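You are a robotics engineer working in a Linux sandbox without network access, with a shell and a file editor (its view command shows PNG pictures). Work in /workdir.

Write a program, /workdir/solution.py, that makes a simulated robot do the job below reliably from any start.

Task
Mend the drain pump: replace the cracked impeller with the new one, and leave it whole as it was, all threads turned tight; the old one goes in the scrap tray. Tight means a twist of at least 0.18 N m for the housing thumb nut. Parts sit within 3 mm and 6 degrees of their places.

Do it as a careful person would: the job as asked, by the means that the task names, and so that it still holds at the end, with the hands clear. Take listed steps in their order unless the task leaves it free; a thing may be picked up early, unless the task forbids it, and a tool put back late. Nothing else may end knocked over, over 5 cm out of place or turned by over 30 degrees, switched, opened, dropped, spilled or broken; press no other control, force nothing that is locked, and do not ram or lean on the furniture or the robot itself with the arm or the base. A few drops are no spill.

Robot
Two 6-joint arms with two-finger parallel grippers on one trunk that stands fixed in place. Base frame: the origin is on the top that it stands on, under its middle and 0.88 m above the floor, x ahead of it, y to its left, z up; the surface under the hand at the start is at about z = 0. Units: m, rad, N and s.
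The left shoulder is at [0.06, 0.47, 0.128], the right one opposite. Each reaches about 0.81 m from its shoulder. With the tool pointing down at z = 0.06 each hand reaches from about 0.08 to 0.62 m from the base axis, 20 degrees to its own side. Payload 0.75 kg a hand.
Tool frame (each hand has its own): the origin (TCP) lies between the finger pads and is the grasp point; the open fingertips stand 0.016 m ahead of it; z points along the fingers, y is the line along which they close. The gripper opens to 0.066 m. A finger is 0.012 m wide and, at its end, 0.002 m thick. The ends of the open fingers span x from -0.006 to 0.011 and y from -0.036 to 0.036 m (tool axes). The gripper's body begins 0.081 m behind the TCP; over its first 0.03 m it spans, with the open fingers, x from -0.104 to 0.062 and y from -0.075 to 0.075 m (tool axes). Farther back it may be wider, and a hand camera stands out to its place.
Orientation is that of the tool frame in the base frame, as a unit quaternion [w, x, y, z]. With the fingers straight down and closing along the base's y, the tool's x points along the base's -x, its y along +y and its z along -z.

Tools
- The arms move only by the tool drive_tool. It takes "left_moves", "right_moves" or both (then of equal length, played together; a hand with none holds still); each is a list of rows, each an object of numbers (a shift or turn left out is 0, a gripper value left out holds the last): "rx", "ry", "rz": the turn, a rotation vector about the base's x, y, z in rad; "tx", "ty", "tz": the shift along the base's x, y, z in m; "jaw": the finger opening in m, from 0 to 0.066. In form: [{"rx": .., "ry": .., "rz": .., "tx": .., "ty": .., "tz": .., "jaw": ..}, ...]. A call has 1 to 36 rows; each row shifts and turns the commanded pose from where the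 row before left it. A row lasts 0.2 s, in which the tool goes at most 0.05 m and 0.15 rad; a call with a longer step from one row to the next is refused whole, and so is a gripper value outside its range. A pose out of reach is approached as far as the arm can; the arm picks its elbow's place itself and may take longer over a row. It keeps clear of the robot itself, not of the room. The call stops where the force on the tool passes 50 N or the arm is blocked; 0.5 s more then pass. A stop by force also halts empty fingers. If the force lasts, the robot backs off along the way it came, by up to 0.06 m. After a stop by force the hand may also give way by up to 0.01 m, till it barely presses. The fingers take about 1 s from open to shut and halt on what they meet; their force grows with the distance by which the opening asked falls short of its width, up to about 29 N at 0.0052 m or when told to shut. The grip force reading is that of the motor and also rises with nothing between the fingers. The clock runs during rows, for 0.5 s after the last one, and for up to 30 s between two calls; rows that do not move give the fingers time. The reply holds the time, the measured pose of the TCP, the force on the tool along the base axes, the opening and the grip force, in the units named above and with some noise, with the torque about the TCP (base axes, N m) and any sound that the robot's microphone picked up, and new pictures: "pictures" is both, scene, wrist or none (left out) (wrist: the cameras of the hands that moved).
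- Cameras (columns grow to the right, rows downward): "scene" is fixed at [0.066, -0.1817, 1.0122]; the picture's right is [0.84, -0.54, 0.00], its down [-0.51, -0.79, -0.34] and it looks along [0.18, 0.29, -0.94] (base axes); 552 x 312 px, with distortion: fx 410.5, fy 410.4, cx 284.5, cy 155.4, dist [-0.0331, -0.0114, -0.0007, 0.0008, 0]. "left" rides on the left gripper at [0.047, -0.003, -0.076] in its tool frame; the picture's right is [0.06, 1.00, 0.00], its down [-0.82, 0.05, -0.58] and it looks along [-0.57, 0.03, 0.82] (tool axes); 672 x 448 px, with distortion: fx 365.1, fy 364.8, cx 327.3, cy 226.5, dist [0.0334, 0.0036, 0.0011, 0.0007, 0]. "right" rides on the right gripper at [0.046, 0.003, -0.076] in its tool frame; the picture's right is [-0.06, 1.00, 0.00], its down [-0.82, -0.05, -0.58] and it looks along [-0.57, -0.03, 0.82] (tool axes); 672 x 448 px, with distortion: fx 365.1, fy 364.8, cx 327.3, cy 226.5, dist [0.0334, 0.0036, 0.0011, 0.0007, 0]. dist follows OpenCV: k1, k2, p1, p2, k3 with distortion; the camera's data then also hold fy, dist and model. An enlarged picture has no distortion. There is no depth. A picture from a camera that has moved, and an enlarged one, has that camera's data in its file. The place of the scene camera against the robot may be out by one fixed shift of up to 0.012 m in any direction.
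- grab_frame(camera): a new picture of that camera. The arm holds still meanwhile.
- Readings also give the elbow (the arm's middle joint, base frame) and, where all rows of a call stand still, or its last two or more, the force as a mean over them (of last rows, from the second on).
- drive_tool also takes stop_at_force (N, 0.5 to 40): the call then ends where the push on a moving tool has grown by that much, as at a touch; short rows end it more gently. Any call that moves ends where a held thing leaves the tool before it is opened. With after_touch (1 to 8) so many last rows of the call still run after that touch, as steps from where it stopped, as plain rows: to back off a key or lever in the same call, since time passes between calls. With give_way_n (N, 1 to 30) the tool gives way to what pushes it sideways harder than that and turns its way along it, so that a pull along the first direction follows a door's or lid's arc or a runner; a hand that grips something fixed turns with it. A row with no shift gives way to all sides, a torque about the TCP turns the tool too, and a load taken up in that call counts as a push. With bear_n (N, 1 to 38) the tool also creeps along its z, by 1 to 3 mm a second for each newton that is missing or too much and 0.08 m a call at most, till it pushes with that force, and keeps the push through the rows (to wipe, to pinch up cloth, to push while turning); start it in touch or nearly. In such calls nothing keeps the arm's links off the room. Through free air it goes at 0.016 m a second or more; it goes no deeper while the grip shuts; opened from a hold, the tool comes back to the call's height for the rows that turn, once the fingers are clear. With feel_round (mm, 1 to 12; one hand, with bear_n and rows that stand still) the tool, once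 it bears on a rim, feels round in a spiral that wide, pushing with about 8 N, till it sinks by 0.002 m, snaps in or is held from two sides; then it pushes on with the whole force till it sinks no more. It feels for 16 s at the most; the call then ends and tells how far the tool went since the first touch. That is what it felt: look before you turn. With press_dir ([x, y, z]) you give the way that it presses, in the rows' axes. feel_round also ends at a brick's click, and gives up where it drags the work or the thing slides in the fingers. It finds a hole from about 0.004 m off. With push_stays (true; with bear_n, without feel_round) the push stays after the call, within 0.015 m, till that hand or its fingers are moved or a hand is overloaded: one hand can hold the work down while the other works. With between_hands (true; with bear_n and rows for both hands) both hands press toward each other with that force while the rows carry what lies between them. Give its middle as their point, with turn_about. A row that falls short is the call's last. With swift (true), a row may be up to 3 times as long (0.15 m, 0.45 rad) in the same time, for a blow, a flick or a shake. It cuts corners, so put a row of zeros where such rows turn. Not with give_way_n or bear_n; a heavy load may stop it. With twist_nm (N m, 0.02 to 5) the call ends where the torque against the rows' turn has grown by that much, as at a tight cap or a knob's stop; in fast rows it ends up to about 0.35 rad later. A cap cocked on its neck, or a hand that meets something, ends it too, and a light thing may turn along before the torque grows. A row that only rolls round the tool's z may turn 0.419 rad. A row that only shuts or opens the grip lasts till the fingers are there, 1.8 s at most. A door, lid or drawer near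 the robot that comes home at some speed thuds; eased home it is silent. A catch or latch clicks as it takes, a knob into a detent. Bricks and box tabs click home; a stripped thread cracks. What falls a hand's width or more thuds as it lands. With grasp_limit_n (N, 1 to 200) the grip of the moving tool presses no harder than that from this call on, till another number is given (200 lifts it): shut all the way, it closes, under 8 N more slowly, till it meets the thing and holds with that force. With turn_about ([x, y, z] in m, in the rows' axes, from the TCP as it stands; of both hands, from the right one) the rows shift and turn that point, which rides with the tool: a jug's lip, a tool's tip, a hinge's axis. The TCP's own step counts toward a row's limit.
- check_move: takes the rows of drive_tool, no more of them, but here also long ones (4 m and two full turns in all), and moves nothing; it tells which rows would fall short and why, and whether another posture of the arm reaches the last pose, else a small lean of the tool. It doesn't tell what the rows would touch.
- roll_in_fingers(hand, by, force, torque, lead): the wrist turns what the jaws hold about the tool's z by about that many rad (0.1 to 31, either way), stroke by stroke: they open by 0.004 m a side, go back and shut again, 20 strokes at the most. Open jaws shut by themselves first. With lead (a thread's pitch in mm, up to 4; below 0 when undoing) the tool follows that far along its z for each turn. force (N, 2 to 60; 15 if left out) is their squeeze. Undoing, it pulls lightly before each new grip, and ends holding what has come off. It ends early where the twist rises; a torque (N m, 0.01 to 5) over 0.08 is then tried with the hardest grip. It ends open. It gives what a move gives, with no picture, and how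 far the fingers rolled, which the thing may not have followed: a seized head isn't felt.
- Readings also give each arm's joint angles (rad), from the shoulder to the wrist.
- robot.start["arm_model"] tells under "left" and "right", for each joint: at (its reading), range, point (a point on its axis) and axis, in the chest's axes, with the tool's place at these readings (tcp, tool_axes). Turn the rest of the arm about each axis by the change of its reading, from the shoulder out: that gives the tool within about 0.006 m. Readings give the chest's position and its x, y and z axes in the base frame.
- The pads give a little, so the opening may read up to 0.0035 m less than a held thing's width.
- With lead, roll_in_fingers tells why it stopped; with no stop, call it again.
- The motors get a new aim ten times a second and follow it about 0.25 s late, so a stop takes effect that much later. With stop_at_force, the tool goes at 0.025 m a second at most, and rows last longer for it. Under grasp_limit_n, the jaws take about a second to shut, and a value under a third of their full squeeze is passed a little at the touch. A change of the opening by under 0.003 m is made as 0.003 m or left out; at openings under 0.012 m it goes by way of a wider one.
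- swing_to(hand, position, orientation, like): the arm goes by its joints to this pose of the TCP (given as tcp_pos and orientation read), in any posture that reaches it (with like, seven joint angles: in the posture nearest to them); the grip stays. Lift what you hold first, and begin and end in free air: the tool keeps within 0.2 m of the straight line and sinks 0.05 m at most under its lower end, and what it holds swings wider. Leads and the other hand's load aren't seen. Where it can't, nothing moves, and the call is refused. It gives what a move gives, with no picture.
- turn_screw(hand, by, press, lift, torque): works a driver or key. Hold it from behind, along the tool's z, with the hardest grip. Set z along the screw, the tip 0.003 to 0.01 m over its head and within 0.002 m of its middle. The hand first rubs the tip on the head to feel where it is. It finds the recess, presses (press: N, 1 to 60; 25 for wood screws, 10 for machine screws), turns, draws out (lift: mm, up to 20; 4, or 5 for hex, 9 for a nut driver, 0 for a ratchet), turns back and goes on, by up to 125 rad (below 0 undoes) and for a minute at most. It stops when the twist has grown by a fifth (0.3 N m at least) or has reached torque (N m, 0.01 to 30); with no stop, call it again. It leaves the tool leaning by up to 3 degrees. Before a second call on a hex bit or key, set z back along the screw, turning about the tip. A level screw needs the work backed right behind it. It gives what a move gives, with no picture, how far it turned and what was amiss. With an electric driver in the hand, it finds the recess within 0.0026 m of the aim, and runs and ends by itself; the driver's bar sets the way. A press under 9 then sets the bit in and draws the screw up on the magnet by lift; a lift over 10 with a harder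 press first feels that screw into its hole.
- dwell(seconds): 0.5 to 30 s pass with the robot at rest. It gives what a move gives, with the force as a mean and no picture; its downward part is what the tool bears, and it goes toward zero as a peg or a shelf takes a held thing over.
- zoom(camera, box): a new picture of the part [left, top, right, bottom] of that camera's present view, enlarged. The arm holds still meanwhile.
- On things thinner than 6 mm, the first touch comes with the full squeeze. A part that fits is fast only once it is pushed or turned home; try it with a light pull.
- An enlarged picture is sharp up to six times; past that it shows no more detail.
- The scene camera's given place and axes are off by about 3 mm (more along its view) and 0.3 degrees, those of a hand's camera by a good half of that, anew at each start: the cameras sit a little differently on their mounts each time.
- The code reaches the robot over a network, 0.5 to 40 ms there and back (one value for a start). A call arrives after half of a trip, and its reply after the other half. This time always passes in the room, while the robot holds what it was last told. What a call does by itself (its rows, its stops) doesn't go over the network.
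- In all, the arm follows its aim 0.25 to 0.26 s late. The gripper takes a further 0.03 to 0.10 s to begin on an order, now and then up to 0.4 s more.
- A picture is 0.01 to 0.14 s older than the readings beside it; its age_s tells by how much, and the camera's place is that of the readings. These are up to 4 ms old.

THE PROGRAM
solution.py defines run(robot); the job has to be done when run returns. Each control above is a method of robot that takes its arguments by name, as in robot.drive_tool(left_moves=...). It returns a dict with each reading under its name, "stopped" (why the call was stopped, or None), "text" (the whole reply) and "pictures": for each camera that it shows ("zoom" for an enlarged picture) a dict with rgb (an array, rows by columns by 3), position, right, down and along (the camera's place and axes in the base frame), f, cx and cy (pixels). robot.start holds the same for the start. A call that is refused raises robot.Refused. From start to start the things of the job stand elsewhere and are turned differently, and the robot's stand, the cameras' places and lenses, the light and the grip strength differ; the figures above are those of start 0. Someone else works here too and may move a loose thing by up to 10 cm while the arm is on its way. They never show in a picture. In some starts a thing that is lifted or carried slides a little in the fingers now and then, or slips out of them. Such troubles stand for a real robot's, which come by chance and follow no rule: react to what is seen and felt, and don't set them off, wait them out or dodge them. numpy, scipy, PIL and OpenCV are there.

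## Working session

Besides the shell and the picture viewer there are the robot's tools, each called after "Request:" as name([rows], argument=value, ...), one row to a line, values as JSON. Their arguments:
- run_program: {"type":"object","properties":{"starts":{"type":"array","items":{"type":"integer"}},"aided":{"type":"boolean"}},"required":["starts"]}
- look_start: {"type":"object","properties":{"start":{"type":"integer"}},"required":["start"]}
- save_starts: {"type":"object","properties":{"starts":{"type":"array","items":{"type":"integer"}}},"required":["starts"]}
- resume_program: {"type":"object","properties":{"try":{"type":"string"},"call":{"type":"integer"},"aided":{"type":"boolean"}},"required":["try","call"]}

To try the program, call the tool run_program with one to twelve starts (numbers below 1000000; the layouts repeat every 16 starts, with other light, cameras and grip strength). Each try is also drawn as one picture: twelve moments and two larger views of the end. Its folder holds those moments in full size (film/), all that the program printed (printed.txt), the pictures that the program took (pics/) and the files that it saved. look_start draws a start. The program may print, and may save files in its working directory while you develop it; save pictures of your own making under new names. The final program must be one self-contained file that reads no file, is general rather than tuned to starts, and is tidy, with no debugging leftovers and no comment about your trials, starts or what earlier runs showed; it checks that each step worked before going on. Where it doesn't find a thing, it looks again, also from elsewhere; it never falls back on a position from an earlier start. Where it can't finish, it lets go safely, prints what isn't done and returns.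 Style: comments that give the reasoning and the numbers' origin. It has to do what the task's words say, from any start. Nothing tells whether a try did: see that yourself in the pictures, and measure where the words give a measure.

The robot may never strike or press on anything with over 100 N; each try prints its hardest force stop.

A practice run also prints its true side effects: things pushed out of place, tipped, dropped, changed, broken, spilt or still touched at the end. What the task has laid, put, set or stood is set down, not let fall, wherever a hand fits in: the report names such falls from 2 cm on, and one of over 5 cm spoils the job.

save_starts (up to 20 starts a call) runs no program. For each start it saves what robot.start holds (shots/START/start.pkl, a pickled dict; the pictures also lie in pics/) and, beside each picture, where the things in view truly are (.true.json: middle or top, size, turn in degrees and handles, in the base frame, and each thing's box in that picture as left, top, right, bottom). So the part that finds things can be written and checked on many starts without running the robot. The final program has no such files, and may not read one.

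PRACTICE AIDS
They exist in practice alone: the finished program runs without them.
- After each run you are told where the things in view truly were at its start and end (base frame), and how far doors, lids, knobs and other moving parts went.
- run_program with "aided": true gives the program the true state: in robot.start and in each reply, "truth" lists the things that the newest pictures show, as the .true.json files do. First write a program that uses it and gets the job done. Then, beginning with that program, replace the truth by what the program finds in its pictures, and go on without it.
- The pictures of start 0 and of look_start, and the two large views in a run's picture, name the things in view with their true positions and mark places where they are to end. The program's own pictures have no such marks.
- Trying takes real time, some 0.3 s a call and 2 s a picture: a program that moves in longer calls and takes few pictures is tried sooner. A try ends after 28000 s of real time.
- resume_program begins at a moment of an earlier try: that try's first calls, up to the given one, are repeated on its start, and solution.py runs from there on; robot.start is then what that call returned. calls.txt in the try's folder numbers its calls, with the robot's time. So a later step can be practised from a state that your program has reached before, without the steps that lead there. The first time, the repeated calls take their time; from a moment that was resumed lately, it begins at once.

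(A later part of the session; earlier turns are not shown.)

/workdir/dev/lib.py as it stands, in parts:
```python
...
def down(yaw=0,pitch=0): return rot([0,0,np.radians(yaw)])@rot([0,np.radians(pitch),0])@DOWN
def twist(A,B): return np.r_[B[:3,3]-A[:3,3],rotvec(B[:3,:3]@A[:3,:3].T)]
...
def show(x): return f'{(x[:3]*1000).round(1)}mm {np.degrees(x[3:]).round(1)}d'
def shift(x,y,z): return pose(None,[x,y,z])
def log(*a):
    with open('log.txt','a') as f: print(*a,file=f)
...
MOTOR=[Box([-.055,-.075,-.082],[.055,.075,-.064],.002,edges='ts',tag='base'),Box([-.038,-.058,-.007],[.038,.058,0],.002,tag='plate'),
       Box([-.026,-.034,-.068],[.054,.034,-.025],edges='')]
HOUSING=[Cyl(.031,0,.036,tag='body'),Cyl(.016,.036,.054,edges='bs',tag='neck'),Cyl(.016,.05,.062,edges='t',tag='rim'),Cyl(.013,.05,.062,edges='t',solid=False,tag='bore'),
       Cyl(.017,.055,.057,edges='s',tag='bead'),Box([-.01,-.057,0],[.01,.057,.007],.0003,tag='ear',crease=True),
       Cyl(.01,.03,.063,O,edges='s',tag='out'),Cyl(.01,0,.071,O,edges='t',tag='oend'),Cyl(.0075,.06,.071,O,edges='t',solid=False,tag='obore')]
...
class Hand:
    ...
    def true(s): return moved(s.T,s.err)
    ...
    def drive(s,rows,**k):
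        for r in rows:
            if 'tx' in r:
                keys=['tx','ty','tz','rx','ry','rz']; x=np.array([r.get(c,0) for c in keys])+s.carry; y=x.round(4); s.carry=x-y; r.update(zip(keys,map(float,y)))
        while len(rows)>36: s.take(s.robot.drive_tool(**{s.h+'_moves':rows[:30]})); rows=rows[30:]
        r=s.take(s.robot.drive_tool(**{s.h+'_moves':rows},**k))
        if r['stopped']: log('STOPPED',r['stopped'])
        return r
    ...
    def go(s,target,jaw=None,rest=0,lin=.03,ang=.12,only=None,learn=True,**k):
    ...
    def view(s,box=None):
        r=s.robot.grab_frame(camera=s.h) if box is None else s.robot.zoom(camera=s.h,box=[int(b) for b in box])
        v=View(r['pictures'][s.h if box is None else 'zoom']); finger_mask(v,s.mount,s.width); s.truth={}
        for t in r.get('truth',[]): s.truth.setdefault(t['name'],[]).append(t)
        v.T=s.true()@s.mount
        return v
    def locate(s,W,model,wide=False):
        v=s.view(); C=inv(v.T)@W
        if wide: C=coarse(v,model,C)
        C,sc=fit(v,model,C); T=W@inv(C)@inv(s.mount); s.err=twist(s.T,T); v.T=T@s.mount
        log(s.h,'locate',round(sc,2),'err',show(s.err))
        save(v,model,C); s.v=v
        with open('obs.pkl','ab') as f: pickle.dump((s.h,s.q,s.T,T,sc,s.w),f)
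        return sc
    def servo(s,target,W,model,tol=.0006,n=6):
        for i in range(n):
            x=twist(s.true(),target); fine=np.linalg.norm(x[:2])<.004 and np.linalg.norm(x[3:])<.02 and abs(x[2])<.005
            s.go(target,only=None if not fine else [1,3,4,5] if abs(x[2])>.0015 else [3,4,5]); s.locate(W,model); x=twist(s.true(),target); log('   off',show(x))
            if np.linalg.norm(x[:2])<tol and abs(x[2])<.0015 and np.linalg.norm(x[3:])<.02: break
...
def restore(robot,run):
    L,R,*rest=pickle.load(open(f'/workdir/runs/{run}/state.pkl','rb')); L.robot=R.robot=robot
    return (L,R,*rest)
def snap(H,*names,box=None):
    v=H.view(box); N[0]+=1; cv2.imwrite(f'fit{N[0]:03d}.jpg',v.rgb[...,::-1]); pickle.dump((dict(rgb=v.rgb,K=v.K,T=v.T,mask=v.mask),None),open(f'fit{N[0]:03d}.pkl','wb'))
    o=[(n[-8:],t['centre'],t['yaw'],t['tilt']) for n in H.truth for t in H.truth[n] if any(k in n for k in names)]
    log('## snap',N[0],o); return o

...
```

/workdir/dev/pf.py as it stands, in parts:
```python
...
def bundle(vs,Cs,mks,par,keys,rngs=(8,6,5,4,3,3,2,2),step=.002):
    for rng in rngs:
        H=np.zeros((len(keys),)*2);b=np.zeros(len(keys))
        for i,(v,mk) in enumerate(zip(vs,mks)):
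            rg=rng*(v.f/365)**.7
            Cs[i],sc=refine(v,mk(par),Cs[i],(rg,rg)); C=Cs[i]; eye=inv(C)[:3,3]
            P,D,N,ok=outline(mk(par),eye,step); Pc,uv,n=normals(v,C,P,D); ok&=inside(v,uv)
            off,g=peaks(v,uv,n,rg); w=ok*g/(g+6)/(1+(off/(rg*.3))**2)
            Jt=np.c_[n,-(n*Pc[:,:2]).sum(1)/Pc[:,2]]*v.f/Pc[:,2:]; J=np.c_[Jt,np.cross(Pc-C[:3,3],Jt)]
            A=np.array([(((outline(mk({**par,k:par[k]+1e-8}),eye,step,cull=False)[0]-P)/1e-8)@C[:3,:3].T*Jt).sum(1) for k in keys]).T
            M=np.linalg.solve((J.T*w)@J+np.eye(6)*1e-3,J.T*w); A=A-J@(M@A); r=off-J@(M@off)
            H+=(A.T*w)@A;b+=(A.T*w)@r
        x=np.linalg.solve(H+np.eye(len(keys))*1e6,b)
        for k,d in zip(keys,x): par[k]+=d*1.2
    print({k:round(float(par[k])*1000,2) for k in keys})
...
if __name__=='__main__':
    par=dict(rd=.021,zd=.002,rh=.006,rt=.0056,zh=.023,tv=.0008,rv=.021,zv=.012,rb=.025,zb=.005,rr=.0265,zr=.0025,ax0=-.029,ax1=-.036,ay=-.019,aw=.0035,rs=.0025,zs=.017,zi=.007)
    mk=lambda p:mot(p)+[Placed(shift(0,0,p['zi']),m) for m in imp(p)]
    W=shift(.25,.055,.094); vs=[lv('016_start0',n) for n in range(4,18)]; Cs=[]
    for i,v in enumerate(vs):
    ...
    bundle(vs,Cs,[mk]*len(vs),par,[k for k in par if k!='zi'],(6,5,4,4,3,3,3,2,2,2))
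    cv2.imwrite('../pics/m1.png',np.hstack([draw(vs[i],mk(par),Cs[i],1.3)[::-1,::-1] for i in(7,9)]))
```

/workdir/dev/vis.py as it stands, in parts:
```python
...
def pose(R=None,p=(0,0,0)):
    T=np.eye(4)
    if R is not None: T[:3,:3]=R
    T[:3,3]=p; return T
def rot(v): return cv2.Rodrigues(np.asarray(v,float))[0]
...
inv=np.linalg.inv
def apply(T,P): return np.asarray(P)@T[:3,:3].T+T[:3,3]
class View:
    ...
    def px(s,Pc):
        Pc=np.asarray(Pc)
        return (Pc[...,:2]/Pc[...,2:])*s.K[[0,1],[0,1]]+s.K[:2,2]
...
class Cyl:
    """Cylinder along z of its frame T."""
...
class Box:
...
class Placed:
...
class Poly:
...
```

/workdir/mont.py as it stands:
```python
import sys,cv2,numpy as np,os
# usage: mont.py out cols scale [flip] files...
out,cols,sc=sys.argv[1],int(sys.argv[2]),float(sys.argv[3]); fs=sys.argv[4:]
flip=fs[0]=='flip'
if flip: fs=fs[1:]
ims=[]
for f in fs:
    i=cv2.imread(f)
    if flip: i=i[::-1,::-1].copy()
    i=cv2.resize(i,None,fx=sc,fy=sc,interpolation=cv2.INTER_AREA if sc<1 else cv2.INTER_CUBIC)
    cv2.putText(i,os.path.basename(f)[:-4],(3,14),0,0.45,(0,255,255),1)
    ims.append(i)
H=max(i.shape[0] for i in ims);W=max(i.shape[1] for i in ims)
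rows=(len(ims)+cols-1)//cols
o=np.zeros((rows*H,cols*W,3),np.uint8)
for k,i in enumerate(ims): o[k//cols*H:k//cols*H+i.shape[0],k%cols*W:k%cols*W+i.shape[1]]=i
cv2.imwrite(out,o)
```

View /workdir/pics/m1.png

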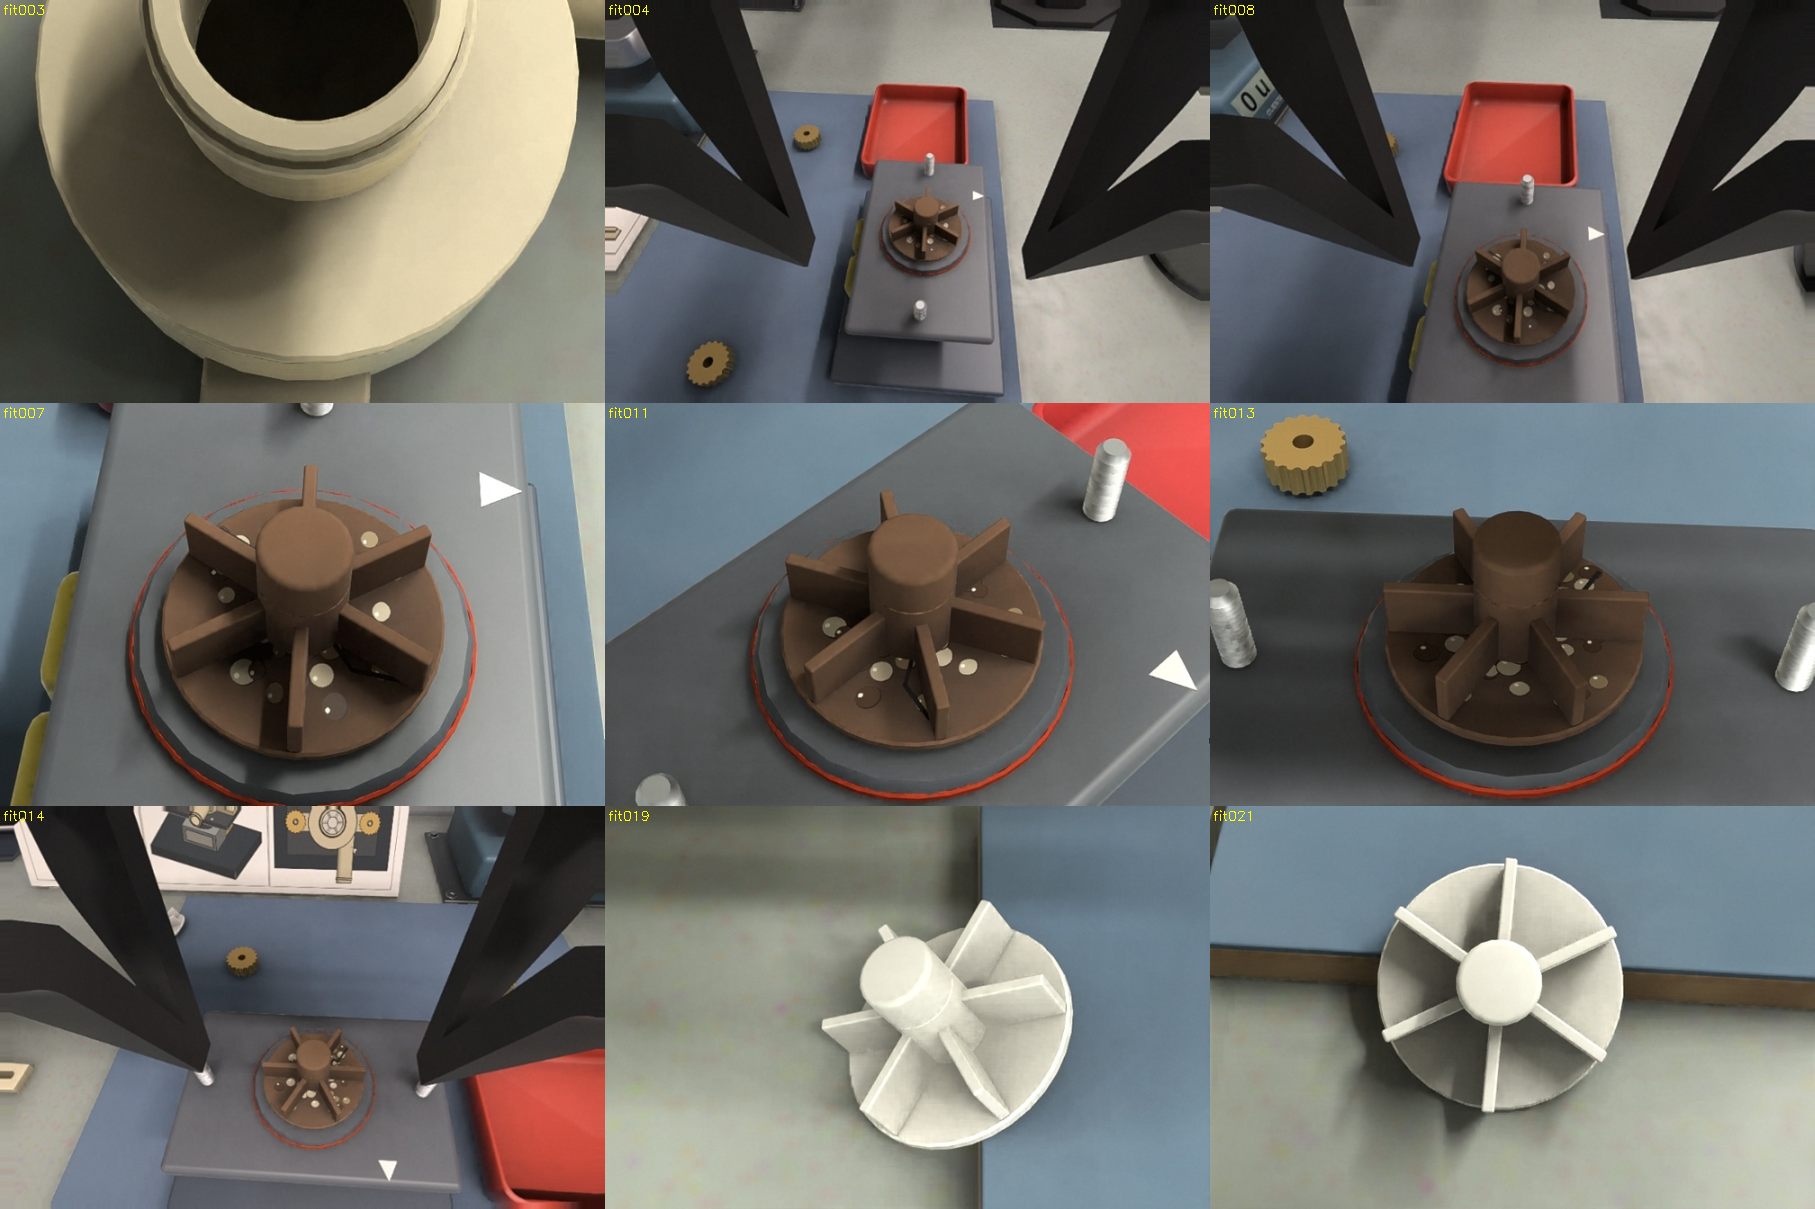

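```bash
cd /workdir/dev && sed -i 's/^    for rng in rngs:/    for k in keys: par[k]+=np.random.rand()*1e-5\n    for rng in rngs:/' pf.py && sed -i 's/Cs\[i\],1.3)/Cs[i],1)/' pf.py && python pf.py
```

```text
0.73 0.68 0.75 0.69 0.72 0.72 0.74 {'rd': 21.1, 'zd': 1.55, 'rh': 6.59, 'rt': 6.45, 'zh': 22.37, 'tv': 0.97, 'rv': 20.58, 'zv': 11.77, 'rb': 25.06, 'zb': 5.12, 'rr': 26.82, 'zr': 2.43, 'ax0': -28.65, 'ax1': -36.89, 'ay': -18.0, 'aw': 3.86, 'rs': 2.9, 'zs': 15.77}
```

View /workdir/pics/m1.png

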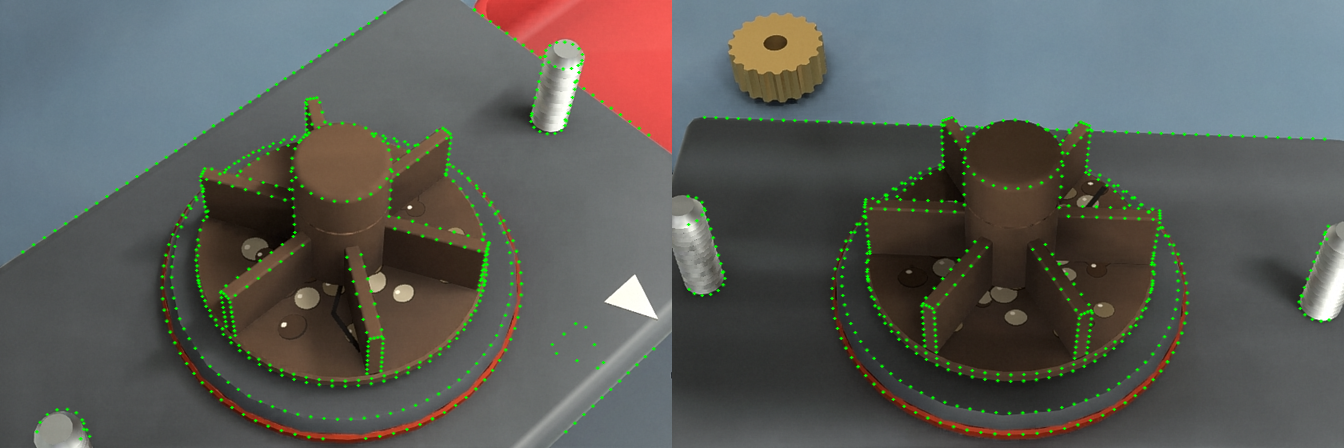

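```bash
cd /workdir/dev && sed -i 's/rb=.025,zb=.005,rr=.0265/rb=.026,zb=.005,rr=.0272/; s/ay=-.019/ay=-.030/; s/rs=.0025/rs=.003/;s/rh=.006,rt=.0056/rh=.0065,rt=.0063/' pf.py && python pf.py && cat >> lib.py <<'E'
def rz(a): return pose(rot([0,0,np.radians(a)]))
IMP=[Cyl(.021,0,.0016),Cyl(.0065,.0016,.0225,edges='ts')]+[Placed(rz(30+60*k),Box([.005,-.001,.0016],[.0206,.001,.0118],0,edges='ts',crease=True)) for k in range(6)]
BARE=MOTOR+[Cyl(.026,0,.005,edges='t'),Cyl(.027,0,.0025,edges='t'),Poly([[-.029,-.0335,0],[-.029,-.0265,0],[-.036,-.03,0]],3)]+[Cyl(.003,0,.016,shift(0,y,0)) for y in(-.047,.047)]
def put(T,M): return [Placed(T,m) for m in M]
def zoom(H,P,h,*n):
    v=H.view(); u=v.px(apply(inv(v.T),P)); u=np.clip(u,[1.5*h,h],[671-1.5*h,447-h]); snap(H,*n,box=[u[0]-1.5*h,u[1]-h,u[0]+1.5*h,u[1]+h])
E
cd ..; cat > solution.py <<'E'
import sys
sys.path.insert(0,'/workdir/dev')
from lib import *
def run(robot):
    L,R,W=restore(robot,'016_start0')
    def at(s,x,y,z,o=.004,p=0): return W@pose(down(-90*s,p),[x,y,z])@shift(-o,0,-.016)
    M=BARE+put(shift(0,0,.007),IMP)
    L.go(at(1,0,0.01,.06),jaw=.03); L.locate(W,M,True)
    L.servo(at(1,0,0,.036),W,M,.001,2); L.servo(at(1,0,0,.0215),W,M,.0007,3)
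    pickle.dump((L,R,W),open('state0.pkl','wb'))
    L.drive([{'jaw':.0},{}]); log(L.width,L.grip,L.w); snap(L,'cracked','motor')
    for i in range(5):
        L.go(at(1,0,0,.027+i*.005),learn=False); snap(L,'cracked','motor')
    L.go(at(1,0,0.03,.05)); snap(L,'cracked'); zoom(L,apply(W,[0,0,.015]),60)
    L.go(at(1,0,-0.03,.07)); snap(L,'cracked'); zoom(L,apply(W,[0,0,.015]),60)
    L.go(at(0,-0.07,0,.05)); snap(L,'cracked'); zoom(L,apply(W,[0,0,.015]),60)
    for dx,dy in((0,0),(.0012,0),(0,.002),(-.003,0)):
        L.go(at(1,dx,dy,.06)); L.go(at(1,dx,dy,.041)); L.go(at(1,dx,dy,.041),only=[3,4,5]); snap(L,'cracked')
        for z in(.032,.024,.017):
            L.go(at(1,dx,dy,z),only=[1,3,4,5],learn=False,lin=.004); snap(L,'cracked','motor')
        L.go(at(1,dx,dy,.045),only=[1,3,4,5],learn=False)
    L.go(at(1,0,0,.06))
    pickle.dump((L,R,W),open('state.pkl','wb'))
E
```

```text
0.82 0.78 0.8 0.79 0.75 0.84 0.86 {'rd': 21.1, 'zd': 1.56, 'rh': 6.59, 'rt': 6.46, 'zh': 22.4, 'tv': 0.97, 'rv': 20.58, 'zv': 11.79, 'rb': 26.32, 'zb': 3.44, 'rr': 26.82, 'zr': 2.46, 'ax0': -29.11, 'ax1': -36.41, 'ay': -30.35, 'aw': 3.65, 'rs': 2.89, 'zs': 15.8}
```

Request:
resume_program(try="016_start0", call=382, aided=true)

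```text
start 0: the program ran to its end; ended at 665 s after 75 calls; force stops 0; side effects: drainer worn is still touched; picture: runs/017_start0/film.png
truly, at the start (base frame, m): pump housing middle [0.23, 0.055, 0.125], turned -90.0 degrees; new impeller middle [0.436, 0.214, 0.02], turned -155.0 degrees; housing thumb nut middle [0.25, 0.102, 0.108], turned -90.0 degrees; housing thumb nut middle [0.25, 0.008, 0.108], turned -90.0 degrees; cracked impeller middle [0.25, 0.055, 0.113], turned -90.0 degrees; drainer scrap top [0.265, -0.105, 0.016], turned -90.0 degrees; scrap tray middle [0.265, -0.105, 0.024], turned -90.0 degrees; drain pump motor middle [0.25, 0.055, 0.064], turned -90.0 degrees; sponge middle [0.459, -0.065, 0.556]; drain pump work board middle [0.335, 0.016, 0.006], turned -90.0 degrees; order card middle [0.46, 0.036, 0.541], turned -180.0 degrees; drain pump leaflet middle [0.605, 0.186, 0.133], turned -90.0 degrees; counter zero key middle [0.507, -0.192, 0.033], slid to -0.0 (shut 0.0, open 0.003); token counter switch middle [0.5, -0.227, 0.029], turned to -0.0 degrees (shut 0.0, open 40.0); token counter weighing pan middle [0.585, -0.174, 0.085], slid to 0.0 (shut -0.002, open 0.024); ink pad middle [0.605, -0.083, 0.548], turned -88.0 degrees
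truly, at the end (base frame, m): pump housing middle [0.26, 0.329, 0.031], turned -92.0 degrees; new impeller middle [0.436, 0.215, 0.02], turned -155.0 degrees; housing thumb nut middle [0.388, 0.124, 0.019], turned -16.0 degrees; housing thumb nut middle [0.379, -0.091, 0.019], turned 118.0 degrees; cracked impeller middle [0.249, 0.055, 0.148], turned -90.0 degrees; drainer scrap top [0.265, -0.105, 0.016], turned -90.0 degrees; drain pump motor middle [0.25, 0.055, 0.064], turned -90.0 degrees; drain pump work board middle [0.335, 0.015, 0.006], turned -90.0 degrees; scrap tray middle [0.265, -0.105, 0.024], turned -90.0 degrees; token counter switch middle [0.5, -0.227, 0.029], turned to -0.0 degrees (shut 0.0, open 40.0); counter zero key middle [0.507, -0.192, 0.033], slid to -0.0 (shut 0.0, open 0.003); print key middle [0.518, -0.474, 0.098], slid to -0.0 (shut 0.0, open 0.003); drain pump leaflet middle [0.605, 0.186, 0.133], turned -90.0 degrees; token counter weighing pan middle [0.585, -0.174, 0.085], slid to 0.0 (shut -0.002, open 0.024); ticket printer lid middle [0.593, -0.474, 0.101], turned to -0.0 degrees (shut 0.0, open 100.0); order card middle [0.46, 0.036, 0.541], turned -180.0 degrees
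truly, parts that move: counter zero key slides from 0 (shut) to 3 (open) mm: -0 at the start, -0 to -0 on the way, -0 at the end; token counter switch turns from 0 (shut) to 40 (open) degrees: -0 at the start, -0 to -0 on the way, -0 at the end; token counter weighing pan slides from -2 (shut) to 24 (open) mm: 0 at the start, 0 to 0 on the way, 0 at the end; print key slides from 0 (shut) to 3 (open) mm: -0 at the start, -0 to -0 on the way, -0 at the end; ticket printer lid turns from 0 (shut) to 100 (open) degrees: -0 at the start, -0 to -0 on the way, -0 at the end; sealer time dial turns from 0 (shut) to 180 (open) degrees: 180 at the start, 180 to 180 on the way, 180 at the end
```

```bash
cd /workdir && sed 's/  */ /g; s/left t [0-9.]* go//; s/mm \[[^]]*\]d//g' runs/017_start0/log.txt | cut -c1-200 | grep -v "^ off"; tail -1 runs/017_start0/calls.txt | cut -c1-200
```

```text
 None [-100.8 -150.5 -20.7] res [ 0.5 -0. 0.6] lag [ 2. -2. -16. 2. -6. 4.] F [-3.2 6.8 -2.2]
left locate 0.9 err [ 2.8 -1.9 0.6]
 None [ -0.2 -10.3 -24.3] res [-0.3 -0.5 -0.2] lag [ 4. -0. -2. 4. -7. 2.] F [ 1. -0.2 3. ]
left locate 0.83 err [ 2.1 -1.7 0.7]
 None [ 0.4 -0.7 -14.8] res [0.1 0.8 0.4] lag [-3. -1. -2. 5. -3. -3.] F [ 0. -0.8 2.1]
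left locate 0.78 err [ 2.1 -1.6 0.2]
0.0222 29.1 [-0.3 0.8 2.1 0. -0.05 0.04]
## snap 4 [('impeller', [0.25, 0.055, 0.113], -90.0, 0), ('mp motor', [0.25, 0.055, 0.064], -90.0, 0)]
 None [-0.1 -0.3 7.4] res [0.1 0.4 2.9] lag [ 0. -23. -23. 2. 7. 3.] F [ 0. 0.2 -3.1]
## snap 5 [('impeller', [0.25, 0.055, 0.113], -90.0, 0), ('mp motor', [0.25, 0.055, 0.064], -90.0, 0)]
 None [0.1 0.4 7.9] res [0.1 0.1 7.6] lag [ 0. -28. -33. 1. 18. 8.] F [ -1.3 4.1 -13.2]
## snap 6 [('impeller', [0.25, 0.055, 0.113], -90.0, 0), ('mp motor', [0.25, 0.055, 0.064], -90.0, 0)]
 None [ 0.1 0.1 12.6] res [0.3 0.4 2.5] lag [ 1. -25. -18. 1. -0. 10.] F [ 0. 0.1 -4.1]
## snap 7 [('impeller', [0.25, 0.055, 0.123], -90.0, 0), ('mp motor', [0.25, 0.055, 0.064], -90.0, 0)]
 None [0.3 0.4 7.5] res [-0. 0.5 2.1] lag [ -0. -24. -21. 0. 2. 5.] F [-0.2 -0.6 -3.8]
## snap 8 [('impeller', [0.25, 0.055, 0.128], -90.0, 0), ('mp motor', [0.25, 0.055, 0.064], -90.0, 0)]
 None [-0. 0.5 7.1] res [0.7 0.1 2.5] lag [ 2. -26. -19. -2. -1. 3.] F [-0.2 -0.5 -3.8]
## snap 9 [('impeller', [0.249, 0.056, 0.133], -90.0, 0), ('mp motor', [0.25, 0.055, 0.064], -90.0, 0)]
 None [ 0.7 30.1 5.5] res [1. 1. 1.] lag [ -6. -25. 0. 0. -6. -5.] F [ 3.5 -8.6 0.4]
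## snap 10 [('impeller', [0.249, 0.085, 0.137], -90.0, 0)]
## snap 11 []
 None [ 1. -59. 21.] res [ 0.2 -0. 1.1] lag [ 5. -5. -14. -1. -7. 6.] F [-3.6 9.2 -2.1]
## snap 12 [('impeller', [0.249, 0.026, 0.157], -89.0, 0)]
## snap 13 []
 None [-65.8 34. -18.9] res [-0.1 -0.8 0. ] lag [ 3. -24. 1. 2. -10. 4.] F [ 2.5 -3.4 0. ]
## snap 14 [('impeller', [0.18, 0.056, 0.138], 0.0, 1)]
## snap 15 []
 None [65.9 -4.8 10. ] res [0.5 0.6 0.5] lag [ -6. -6. -12. 1. -7. -6.] F [-4.5 6.9 -2.7]
 None [ 0.5 0.6 -18.5] res [ 0.9 0.5 -0.3] lag [ -3. -6. 3. -2. -11. -1.] F [-0.5 0.4 1.8]
 [3, 4, 5] [ 0.9 0.5 -0.3] res [-0. -0. -0.1] lag [ -1. -14. -7. -1. -8. 6.] F [ 0. -2.1 -0.2]
## snap 16 [('impeller', [0.25, 0.056, 0.13], -90.0, 0)]
 [1, 3, 4, 5] [-0. -0. -9.1] res [-0.3 1. -1.8] lag [-2. -2. -5. 1. -2. 3.] F [0. 1.5 0.7]
## snap 17 [('impeller', [0.25, 0.055, 0.122], -90.0, 1), ('mp motor', [0.25, 0.055, 0.064], -90.0, 0)]
 [1, 3, 4, 5] [-0.3 1. -9.8] res [-0.4 1.3 -2.4] lag [-1. 3. -8. -2. 1. -1.] F [-1.1 0.1 1.1]
## snap 18 [('impeller', [0.25, 0.055, 0.115], -90.0, 1), ('mp motor', [0.25, 0.055, 0.064], -90.0, 0)]
 [1, 3, 4, 5] [-0.4 1.3 -9.4] res [-0.4 1.5 -8.1] lag [-1. 12. -5. -1. -1. -3.] F [-0.5 1.7 8.3]
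## snap 19 [('impeller', [0.25, 0.055, 0.114], -90.0, 1), ('mp motor', [0.25, 0.055, 0.064], -90.0, 0)]
 [1, 3, 4, 5] [-0.4 1.5 19.9] res [-0.1 -0.9 3.8] lag [ -0. -31. -8. 2. -9. -2.] F [ 0.9 -1.2 -4.3]
 None [ 1.1 -0.9 18.8] res [0.7 0.6 2.5] lag [ -8. -25. -20. 2. -0. -3.] F [-0.5 -0.5 -3.6]
 None [ 0.7 0.6 -16.5] res [ 0.8 -0.5 -0.7] lag [-7. -1. -2. 0. -6. -1.] F [-1.3 -1.4 3.4]
 [3, 4, 5] [ 0.8 -0.5 -0.7] res [ 0.4 0.5 -0.4] lag [ -1. -13. -7. -3. -7. 5.] F [ 0.7 -1.5 -0.3]
## snap 20 [('impeller', [0.251, 0.055, 0.13], -90.0, 1)]
 [1, 3, 4, 5] [ 0.4 0.5 -9.4] res [-0.1 0.8 -7. ] lag [-0. 13. -6. -4. -4. 4.] F [-1.9 3.8 7.5]
## snap 21 [('impeller', [0.251, 0.055, 0.127], -90.0, 1), ('mp motor', [0.25, 0.055, 0.064], -90.0, 0)]
 [1, 3, 4, 5] [ -0.1 0.8 -15. ] res [ -0.2 0.8 -14.9] lag [-2. 25. -1. -3. -6. 2.] F [-1.9 4.5 15.2]
## snap 22 [('impeller', [0.251, 0.055, 0.127], -90.0, 0), ('mp motor', [0.25, 0.055, 0.064], -90.0, 0)]
 [1, 3, 4, 5] [ -0.2 0.8 -21.9] res [ -0.4 1.2 -21.8] lag [ -2. 37. 6. -2. -12. -0.] F [-3.1 5.6 20.7]
## snap 23 [('impeller', [0.252, 0.055, 0.127], -90.0, 0), ('mp motor', [0.25, 0.055, 0.064], -90.0, 0)]
 [1, 3, 4, 5] [-0.4 1.2 6.2] res [-0.4 0.4 -0.3] lag [ -0. -21. -12. -0. 2. 0.] F [ 4.1 -8.5 1.6]
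 None [-1.6 2.4 14.7] res [-0.7 0.6 2.3] lag [ -3. -31. -11. 2. -9. 1.] F [ 0.2 -0.2 -3.5]
 None [ -0.7 0.6 -16.7] res [-0.3 -0.3 -1.5] lag [ -1. -16. 1. 5. -8. -5.] F [ 2.5 -5.8 2. ]
 [3, 4, 5] [-0.3 -0.3 -1.5] res [-0.8 0.6 -1.3] lag [ -1. -14. -7. 6. -5. -4.] F [ 0.4 -2.1 1. ]
## snap 24 [('impeller', [0.251, 0.057, 0.131], -90.0, 1)]
 [1, 3, 4, 5] [ -0.8 0.6 -10.3] res [-0. 1.4 -7.1] lag [-3. 11. -5. 4. -0. -4.] F [-1.7 4.4 6.8]
## snap 25 [('impeller', [0.25, 0.056, 0.127], -90.0, 1), ('mp motor', [0.25, 0.055, 0.064], -90.0, 0)]
 [1, 3, 4, 5] [ -0. 1.4 -15.1] res [ -0.1 1.6 -15. ] lag [-2. 27. -0. -1. -4. -3.] F [-1.7 4.7 14.8]
## snap 26 [('impeller', [0.25, 0.056, 0.127], -90.0, 0), ('mp motor', [0.25, 0.055, 0.064], -90.0, 0)]
 [1, 3, 4, 5] [ -0.1 1.6 -22. ] res [ 0.1 1.9 -21.8] lag [-1. 36. 7. 1. -9. -4.] F [-3.1 6. 19.8]
## snap 27 [('impeller', [0.25, 0.056, 0.127], -90.0, 1), ('mp motor', [0.25, 0.055, 0.064], -90.0, 0)]
 [1, 3, 4, 5] [0.1 1.9 6.2] res [0.1 0.4 1.2] lag [ -0. -30. -5. 0. -7. 2.] F [ 2.8 -4.5 -1.3]
 None [-2.9 -1.6 16.2] res [0.5 0.1 0.8] lag [ 5. -28. -16. -1. -6. 4.] F [ 0.7 0.4 -3.6]
 None [ 0.5 0.1 -18.2] res [-0.2 0.4 -0.1] lag [ 0. -7. 5. 1. -13. -3.] F [ 0.2 -1.5 2.8]
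 [3, 4, 5] [-0.2 0.4 -0.1] res [ 0.4 -0.2 -0.1] lag [ -1. -15. -9. 2. -8. -1.] F [ 0.1 -2. -0.9]
## snap 28 [('impeller', [0.246, 0.056, 0.13], -90.0, 1)]
 [1, 3, 4, 5] [ 0.4 -0.2 -9.1] res [-0.3 1.3 -6.9] lag [-1. 10. -6. 2. -2. -2.] F [-1.5 2.7 6.9]
## snap 29 [('impeller', [0.247, 0.055, 0.127], -90.0, 0), ('mp motor', [0.25, 0.055, 0.064], -90.0, 0)]
 [1, 3, 4, 5] [ -0.3 1.3 -14.9] res [ -0.3 1.4 -14.8] lag [-1. 25. -2. 1. -4. -0.] F [-3. 3.8 15.1]
## snap 30 [('impeller', [0.247, 0.055, 0.127], -90.0, 0), ('mp motor', [0.25, 0.055, 0.064], -90.0, 0)]
 [1, 3, 4, 5] [ -0.3 1.4 -21.8] res [ -0.4 1.8 -21.8] lag [ -3. 33. 9. 0. -14. 1.] F [-4.8 7.1 19.8]
## snap 31 [('impeller', [0.247, 0.055, 0.127], -90.0, 1), ('mp motor', [0.25, 0.055, 0.064], -90.0, 0)]
 [1, 3, 4, 5] [-0.4 1.8 6.2] res [-0.8 1.1 -1.5] lag [ 0. -26. -4. -1. -3. 3.] F [ 3.9 -8.1 0.5]
 None [ 2.2 1.1 13.5] res [0.9 0.6 0.2] lag [ -7. -29. -12. 1. -8. -5.] F [-1.5 1.3 -3.7]
457 664.9 s drive_tool
```

```bash
cd /workdir && python mont.py pics/m1.png 3 .8 flip runs/017_start0/fit0{03,04,10,11,15,16}.jpg
```

```text
(no output)
```

View /workdir/pics/m1.png

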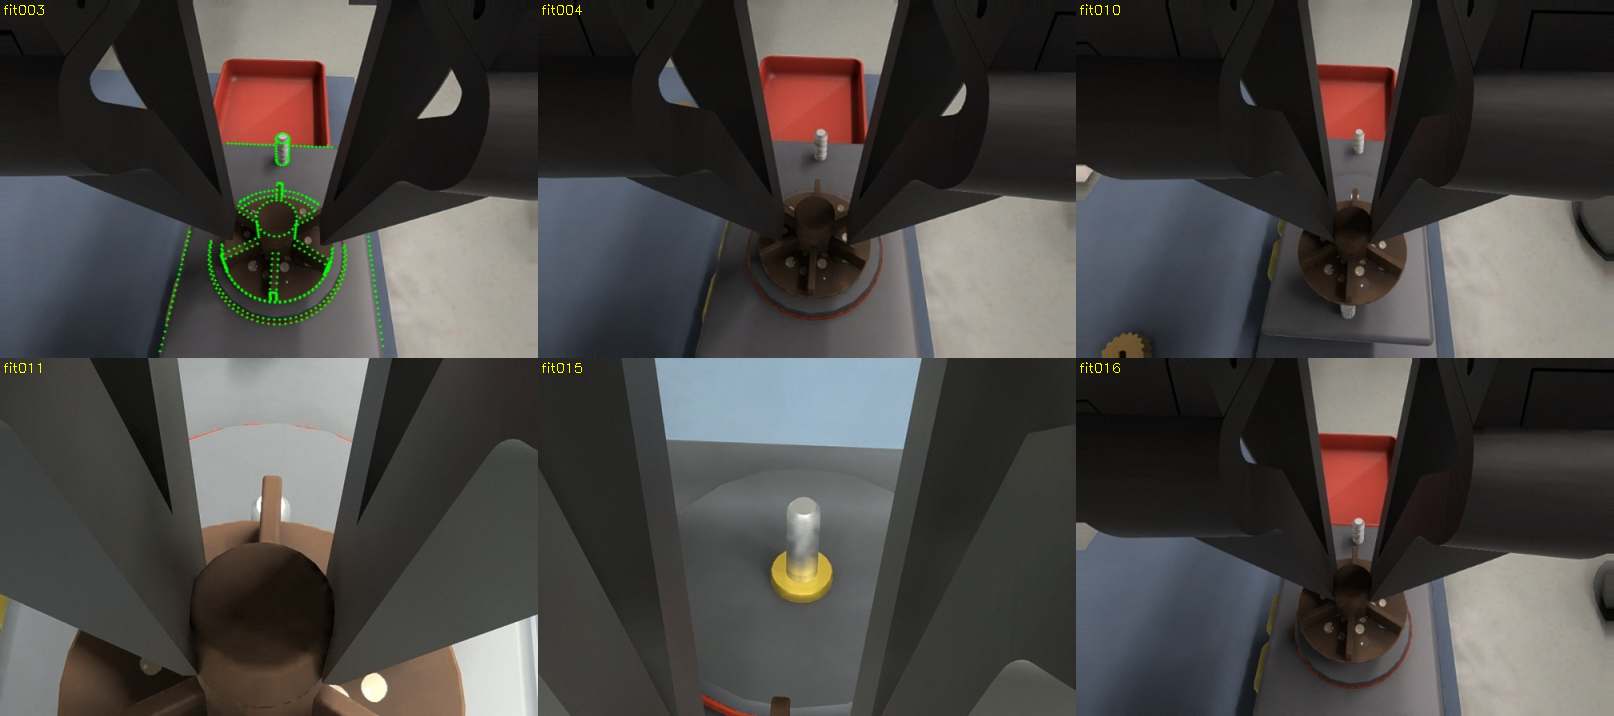

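```bash
cd /workdir; cat > solution.py <<'E'
import sys
sys.path.insert(0,'/workdir/dev')
from lib import *
def run(robot):
    L,R,W=restore(robot,'017_start0')
    def at(s,x,y,z,o=.004,p=0): return W@pose(down(-90*s,p),[x,y,z])@shift(-o,0,-.016)
    def extra(r): return [l for l in r['text'].split('\n') if not l.startswith(('right','chest','left','time','truth'))]
    for i in range(5):
        L.go(at(1,0,0,.041)); L.go(at(1,0,0,.041),only=[3,4,5]); L.go(at(1,0,0,.03),only=[1,3,4,5],learn=False,lin=.004)
        if twist(L.true(),at(1,0,0,.03))[2]>-.005: break
    for z in(.022,.018,.014,.010,.006,.002,-.002,-.006):
        r=L.go(at(1,0,0,z),learn=False); log('##',z,L.w[:3],extra(r)); snap(L,'cracked')
    L.go(L.true()); L.drive([{'jaw':.03},{}]); L.go(at(1,0,0,.09),jaw=.05); snap(L,'cracked','motor')
    P=pose(rot([0,0,-.035]),[.28,.328,0])
    L.go(at(1,.03,.27,.09)); L.go(at(1,.03,.33,.02)); L.locate(P,HOUSING,True); zoom(L,apply(P,[0,.047,0]),50)
    def ah(z): return P@pose(down(0),[0,0,z])@shift(-.004,0,-.016)
    L.go(ah(.1)); L.locate(P,HOUSING,True); L.servo(ah(.07),P,HOUSING,.001,2); L.servo(ah(.042),P,HOUSING,.001,2)
    L.drive([{'jaw':.02},{}]); L.locate(P,HOUSING); G=inv(L.true())@P; log('##',G.round(4))
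    L.go(ah(.19)); L.err=np.r_[.0021,-.0018,0,np.radians([1,-2.5,-2.7])]
    def hz(x,y,z): return W@shift(x,y,z)@inv(G)
    L.go(hz(0,.1,.045)); snap(L,'p housing'); L.go(hz(0,0,.045)); snap(L,'p housing')
    R.go(W@pose(down(70,-30),[-.08,-.22,.08]),jaw=.066)
    for dx,dy in((0,0),(.0015,0),(0,.0025),(-.003,0),(0,0)):
        L.go(hz(dx,dy,.021)); L.go(hz(dx,dy,.021),only=[3,4,5]); snap(L,'p housing'); zoom(R,apply(W,[0,0,0]),100)
        for z in(.008,-.004):
            r=L.go(hz(dx,dy,z),learn=False,lin=.004); log('##',z,L.w[:3],extra(r),show(twist(L.true(),hz(0,0,0)))); snap(L,'p housing')
        zoom(R,apply(W,[0,0,0]),100)
        L.go(hz(dx,dy,.035),learn=False)
    pickle.dump((L,R,W,G),open('state.pkl','wb'))
E
```

```text
(no output)
```

Request:
resume_program(try="017_start0", call=457, aided=true)

```text
start 0: the program ran to its end; ended at 750 s after 106 calls; force stops 0; side effects: none; picture: runs/018_start0/film.png
truly, at the start (base frame, m): pump housing middle [0.23, 0.055, 0.125], turned -90.0 degrees; new impeller middle [0.436, 0.214, 0.02], turned -155.0 degrees; housing thumb nut middle [0.25, 0.102, 0.108], turned -90.0 degrees; housing thumb nut middle [0.25, 0.008, 0.108], turned -90.0 degrees; cracked impeller middle [0.25, 0.055, 0.113], turned -90.0 degrees; drainer scrap top [0.265, -0.105, 0.016], turned -90.0 degrees; scrap tray middle [0.265, -0.105, 0.024], turned -90.0 degrees; drain pump motor middle [0.25, 0.055, 0.064], turned -90.0 degrees; sponge middle [0.459, -0.065, 0.556]; drain pump work board middle [0.335, 0.016, 0.006], turned -90.0 degrees; order card middle [0.46, 0.036, 0.541], turned -180.0 degrees; drain pump leaflet middle [0.605, 0.186, 0.133], turned -90.0 degrees; counter zero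 key middle [0.507, -0.192, 0.033], slid to -0.0 (shut 0.0, open 0.003); token counter switch middle [0.5, -0.227, 0.029], turned to -0.0 degrees (shut 0.0, open 40.0); token counter weighing pan middle [0.585, -0.174, 0.085], slid to 0.0 (shut -0.002, open 0.024); ink pad middle [0.605, -0.083, 0.548], turned -88.0 degrees
truly, at the end (base frame, m): pump housing middle [0.227, 0.28, 0.031], turned -86.0 degrees; new impeller middle [0.436, 0.215, 0.02], turned -155.0 degrees; housing thumb nut middle [0.388, 0.124, 0.019], turned -16.0 degrees; housing thumb nut middle [0.379, -0.091, 0.019], turned 118.0 degrees; cracked impeller middle [0.25, 0.055, 0.113], turned -90.0 degrees; drainer scrap top [0.265, -0.105, 0.016], turned -90.0 degrees; drain pump motor middle [0.25, 0.055, 0.064], turned -90.0 degrees; scrap tray middle [0.265, -0.105, 0.024], turned -90.0 degrees; drain pump work board middle [0.335, 0.015, 0.006], turned -90.0 degrees; token counter switch middle [0.5, -0.227, 0.029], turned to -0.0 degrees (shut 0.0, open 40.0); counter zero key middle [0.507, -0.192, 0.033], slid to -0.0 (shut 0.0, open 0.003); drain pump leaflet middle [0.605, 0.186, 0.133], turned -90.0 degrees; token counter weighing pan middle [0.585, -0.174, 0.085], slid to 0.0 (shut -0.002, open 0.024); order card middle [0.46, 0.036, 0.541], turned -180.0 degrees; sponge middle [0.459, -0.065, 0.556]
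truly, parts that move: counter zero key slides from 0 (shut) to 3 (open) mm: -0 at the start, -0 to -0 on the way, -0 at the end; token counter switch turns from 0 (shut) to 40 (open) degrees: -0 at the start, -0 to -0 on the way, -0 at the end; token counter weighing pan slides from -2 (shut) to 24 (open) mm: 0 at the start, 0 to 0 on the way, 0 at the end; print key slides from 0 (shut) to 3 (open) mm: -0 at the start, -0 to -0 on the way, -0 at the end; sealer time dial turns from 0 (shut) to 180 (open) degrees: 180 at the start, 180 to 180 on the way, 180 at the end; ticket printer lid turns from 0 (shut) to 100 (open) degrees: -0 at the start, -0 to -0 on the way, -0 at the end
```

```bash
cd /workdir && grep -E "^##|locate" runs/018_start0/log.txt | sed 's/  */ /g' | grep -v "snap [0-9]* \[\]"| cut -c1-200 ; tail -1 runs/018_start0/calls.txt | cut -c1-200
```

```text
## 0.022 [ 2.4 -8.5 3.8] []
## snap 1 [('impeller', [0.25, 0.055, 0.114], -90.0, 1)]
## 0.018 [ 0.7 -1.1 12.6] []
## snap 2 [('impeller', [0.25, 0.055, 0.114], -90.0, 0)]
## 0.014 [ 0.5 -2.5 16.4] []
## snap 3 [('impeller', [0.25, 0.055, 0.114], -90.0, 0)]
## 0.01 [-1. 1.5 18.5] []
## snap 4 [('impeller', [0.25, 0.055, 0.114], -90.0, 0)]
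## 0.006 [-1.7 1.6 24.2] []
## snap 5 [('impeller', [0.25, 0.055, 0.113], -90.0, 0)]
## 0.002 [-4.3 5.6 24.9] []
## snap 6 [('impeller', [0.25, 0.055, 0.113], -90.0, 0)]
## -0.002 [-3.2 9.2 26.1] ['heard: snap']
## snap 7 [('impeller', [0.25, 0.055, 0.113], -90.0, 0)]
## -0.006 [-3.1 7.9 32.5] []
## snap 8 [('impeller', [0.25, 0.055, 0.113], -90.0, 0)]
## snap 9 [('impeller', [0.25, 0.055, 0.113], -90.0, 0), ('mp motor', [0.25, 0.055, 0.064], -90.0, 0)]
left locate 0.94 err [2.3 3. 1.3]mm [ 2.3 -0.9 -3.6]d
left locate 0.11 err [ 8.1 13.3 -33.7]mm [ -4.3 5.4 -10.9]d
left locate 0.1 err [ 24. 21. -34.8]mm [-20.5 15.9 -10.9]d
left locate 0.09 err [ 25.9 52.1 -22.5]mm [-40.9 7.9 -29.9]d
left locate 0.12 err [ 24.4 49. -20. ]mm [-40.3 12.3 -25.1]d
left locate 0.13 err [ 25.6 45.8 -21.4]mm [-37.9 15.8 -22.7]d
left locate 0.14 err [ 20.9 46.6 -22.1]mm [-38. 14.2 -23.5]d
## [[-0.9995 -0.0071 0.031 -0.0016]
## snap 18 [(' housing', [0.227, 0.28, 0.031], -86.0, 0)]
## snap 19 [(' housing', [0.227, 0.28, 0.031], -86.0, 0)]
## snap 20 [(' housing', [0.227, 0.28, 0.031], -86.0, 0)]
## 0.008 [ 2.9 -5.5 2.3] [] [-0. 0.4 -7.7]mm [-0.2 0. -0.1]d
## snap 22 [(' housing', [0.227, 0.28, 0.031], -86.0, 0)]
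## -0.004 [ 0.6 -0.6 2.1] [] [-0. 0.3 3.5]mm [-0. 0.1 0.1]d
## snap 23 [(' housing', [0.227, 0.28, 0.031], -86.0, 0)]
## snap 25 [(' housing', [0.227, 0.28, 0.031], -86.0, 0)]
## 0.008 [ 2.4 -6.2 1.3] [] [-2.1 0.2 -6.7]mm [-0.1 0.1 0. ]d
## snap 27 [(' housing', [0.227, 0.28, 0.031], -86.0, 0)]
## -0.004 [ 0.4 -2.1 2.7] [] [-1.7 0.2 6.4]mm [-0.1 0.1 -0.1]d
## snap 28 [(' housing', [0.227, 0.28, 0.031], -86.0, 0)]
## snap 30 [(' housing', [0.227, 0.28, 0.031], -86.0, 0)]
## 0.008 [ 3. -6.3 2.6] [] [ 0.4 -2.7 -8.1]mm [-0.2 -0.2 -0.1]d
## snap 32 [(' housing', [0.227, 0.28, 0.031], -86.0, 0)]
## -0.004 [ 0.5 -1.1 2.1] [] [ 0.2 -2.3 4.8]mm [-0.1 -0.2 0.1]d
## snap 33 [(' housing', [0.227, 0.28, 0.031], -86.0, 0)]
## snap 35 [(' housing', [0.227, 0.28, 0.031], -86.0, 0)]
## 0.008 [ 0.6 -1.3 1.8] [] [ 3.5 0.8 -6.9]mm [-0.2 -0.1 -0.1]d
## snap 37 [(' housing', [0.227, 0.28, 0.031], -86.0, 0)]
## -0.004 [ 1.5 -3.8 1.9] [] [3. 1.2 3.3]mm [ 0.2 -0. 0. ]d
## snap 38 [(' housing', [0.227, 0.28, 0.031], -86.0, 0)]
## snap 40 [(' housing', [0.227, 0.28, 0.031], -86.0, 0)]
## 0.008 [ 1.6 -2.6 2.1] [] [ 0.4 0.6 -8.2]mm [ 0.1 -0.2 0. ]d
## snap 42 [(' housing', [0.227, 0.28, 0.031], -86.0, 0)]
## -0.004 [ 0.9 -0.5 2.3] [] [-0.4 0.3 5.3]mm [-0. -0.1 0. ]d
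## snap 43 [(' housing', [0.227, 0.28, 0.031], -86.0, 0)]
563 750.1 s drive_tool
```

```bash
cd /workdir && python mont.py pics/m1.png 2 .8 flip runs/018_start0/fit0{10,11,12,21}.jpg; grep -n "grab_frame\|zoom" runs/018_start0/calls.txt | awk -F: '$1>457' | head -14 | tr '\n' ';'
```

```text
462:462 670.1 s grab_frame;464:464 671.5 s grab_frame;466:466 672.9 s grab_frame;468:468 674.2 s grab_frame;470:470 675.5 s grab_frame;472:472 677.0 s grab_frame;474:474 678.3 s grab_frame;476:476 679.9 s grab_frame;480:480 683.9 s grab_frame;483:483 688.9 s grab_frame;484:484 689.4 s grab_frame;485:485 689.4 s zoom;487:487 693.1 s grab_frame;489:489 695.0 s grab_frame;
```

View /workdir/pics/m1.png

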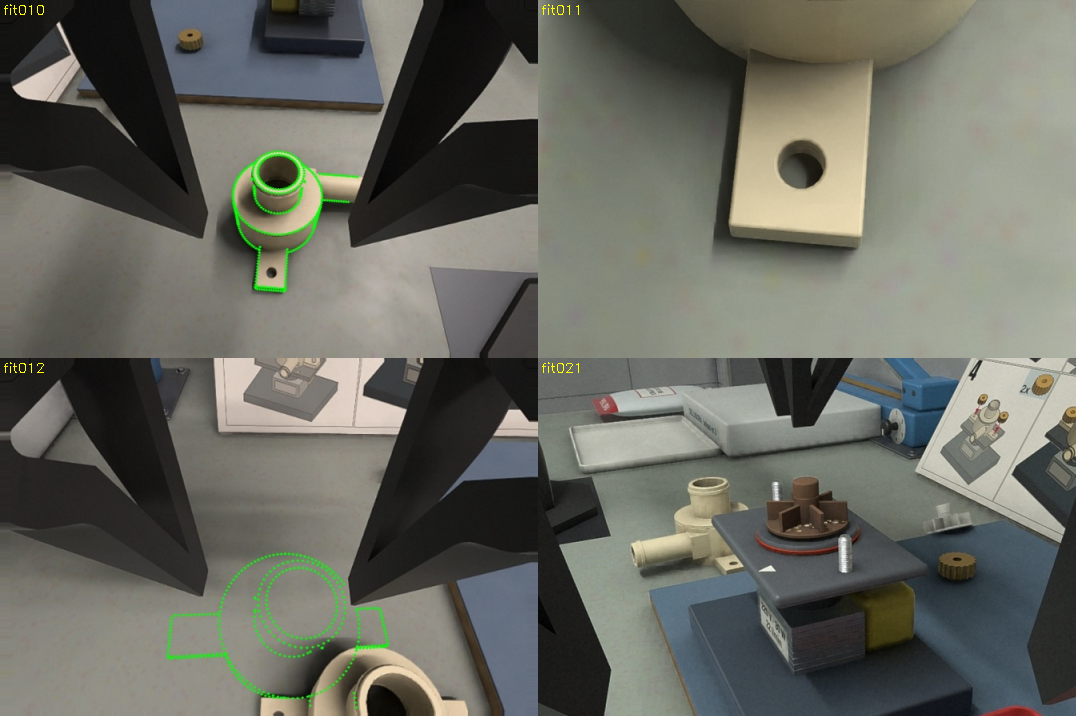

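```bash
cd /workdir; python - <<'E'
s=open('solution.py').read()
s=s.replace("    L.go(ah(.1)); L.locate(P,HOUSING,True); L.servo","""    L.go(ah(.1)); snap(L,'p housing'); t=L.truth['pump housing'][0]
    P=pose(rot([0,0,np.radians(t['yaw']+90)]),t['centre'])@shift(.02,0,-.031)
    L.go(ah(.1)); assert L.locate(P,HOUSING,True)>.6
    L.servo""").replace("; snap(L,'cracked')\n    L.go(L.true())","\n    L.go(L.true())")
s=s.replace("    for dx,dy in((0,0),(.0015","    pickle.dump((L,R,W,G),open('state0.pkl','wb')); log('## state0',R.r['time'])\n    for dx,dy in((0,0),(.0015")
open('solution.py','w').write(s)
E
```

```text
(no output)
```

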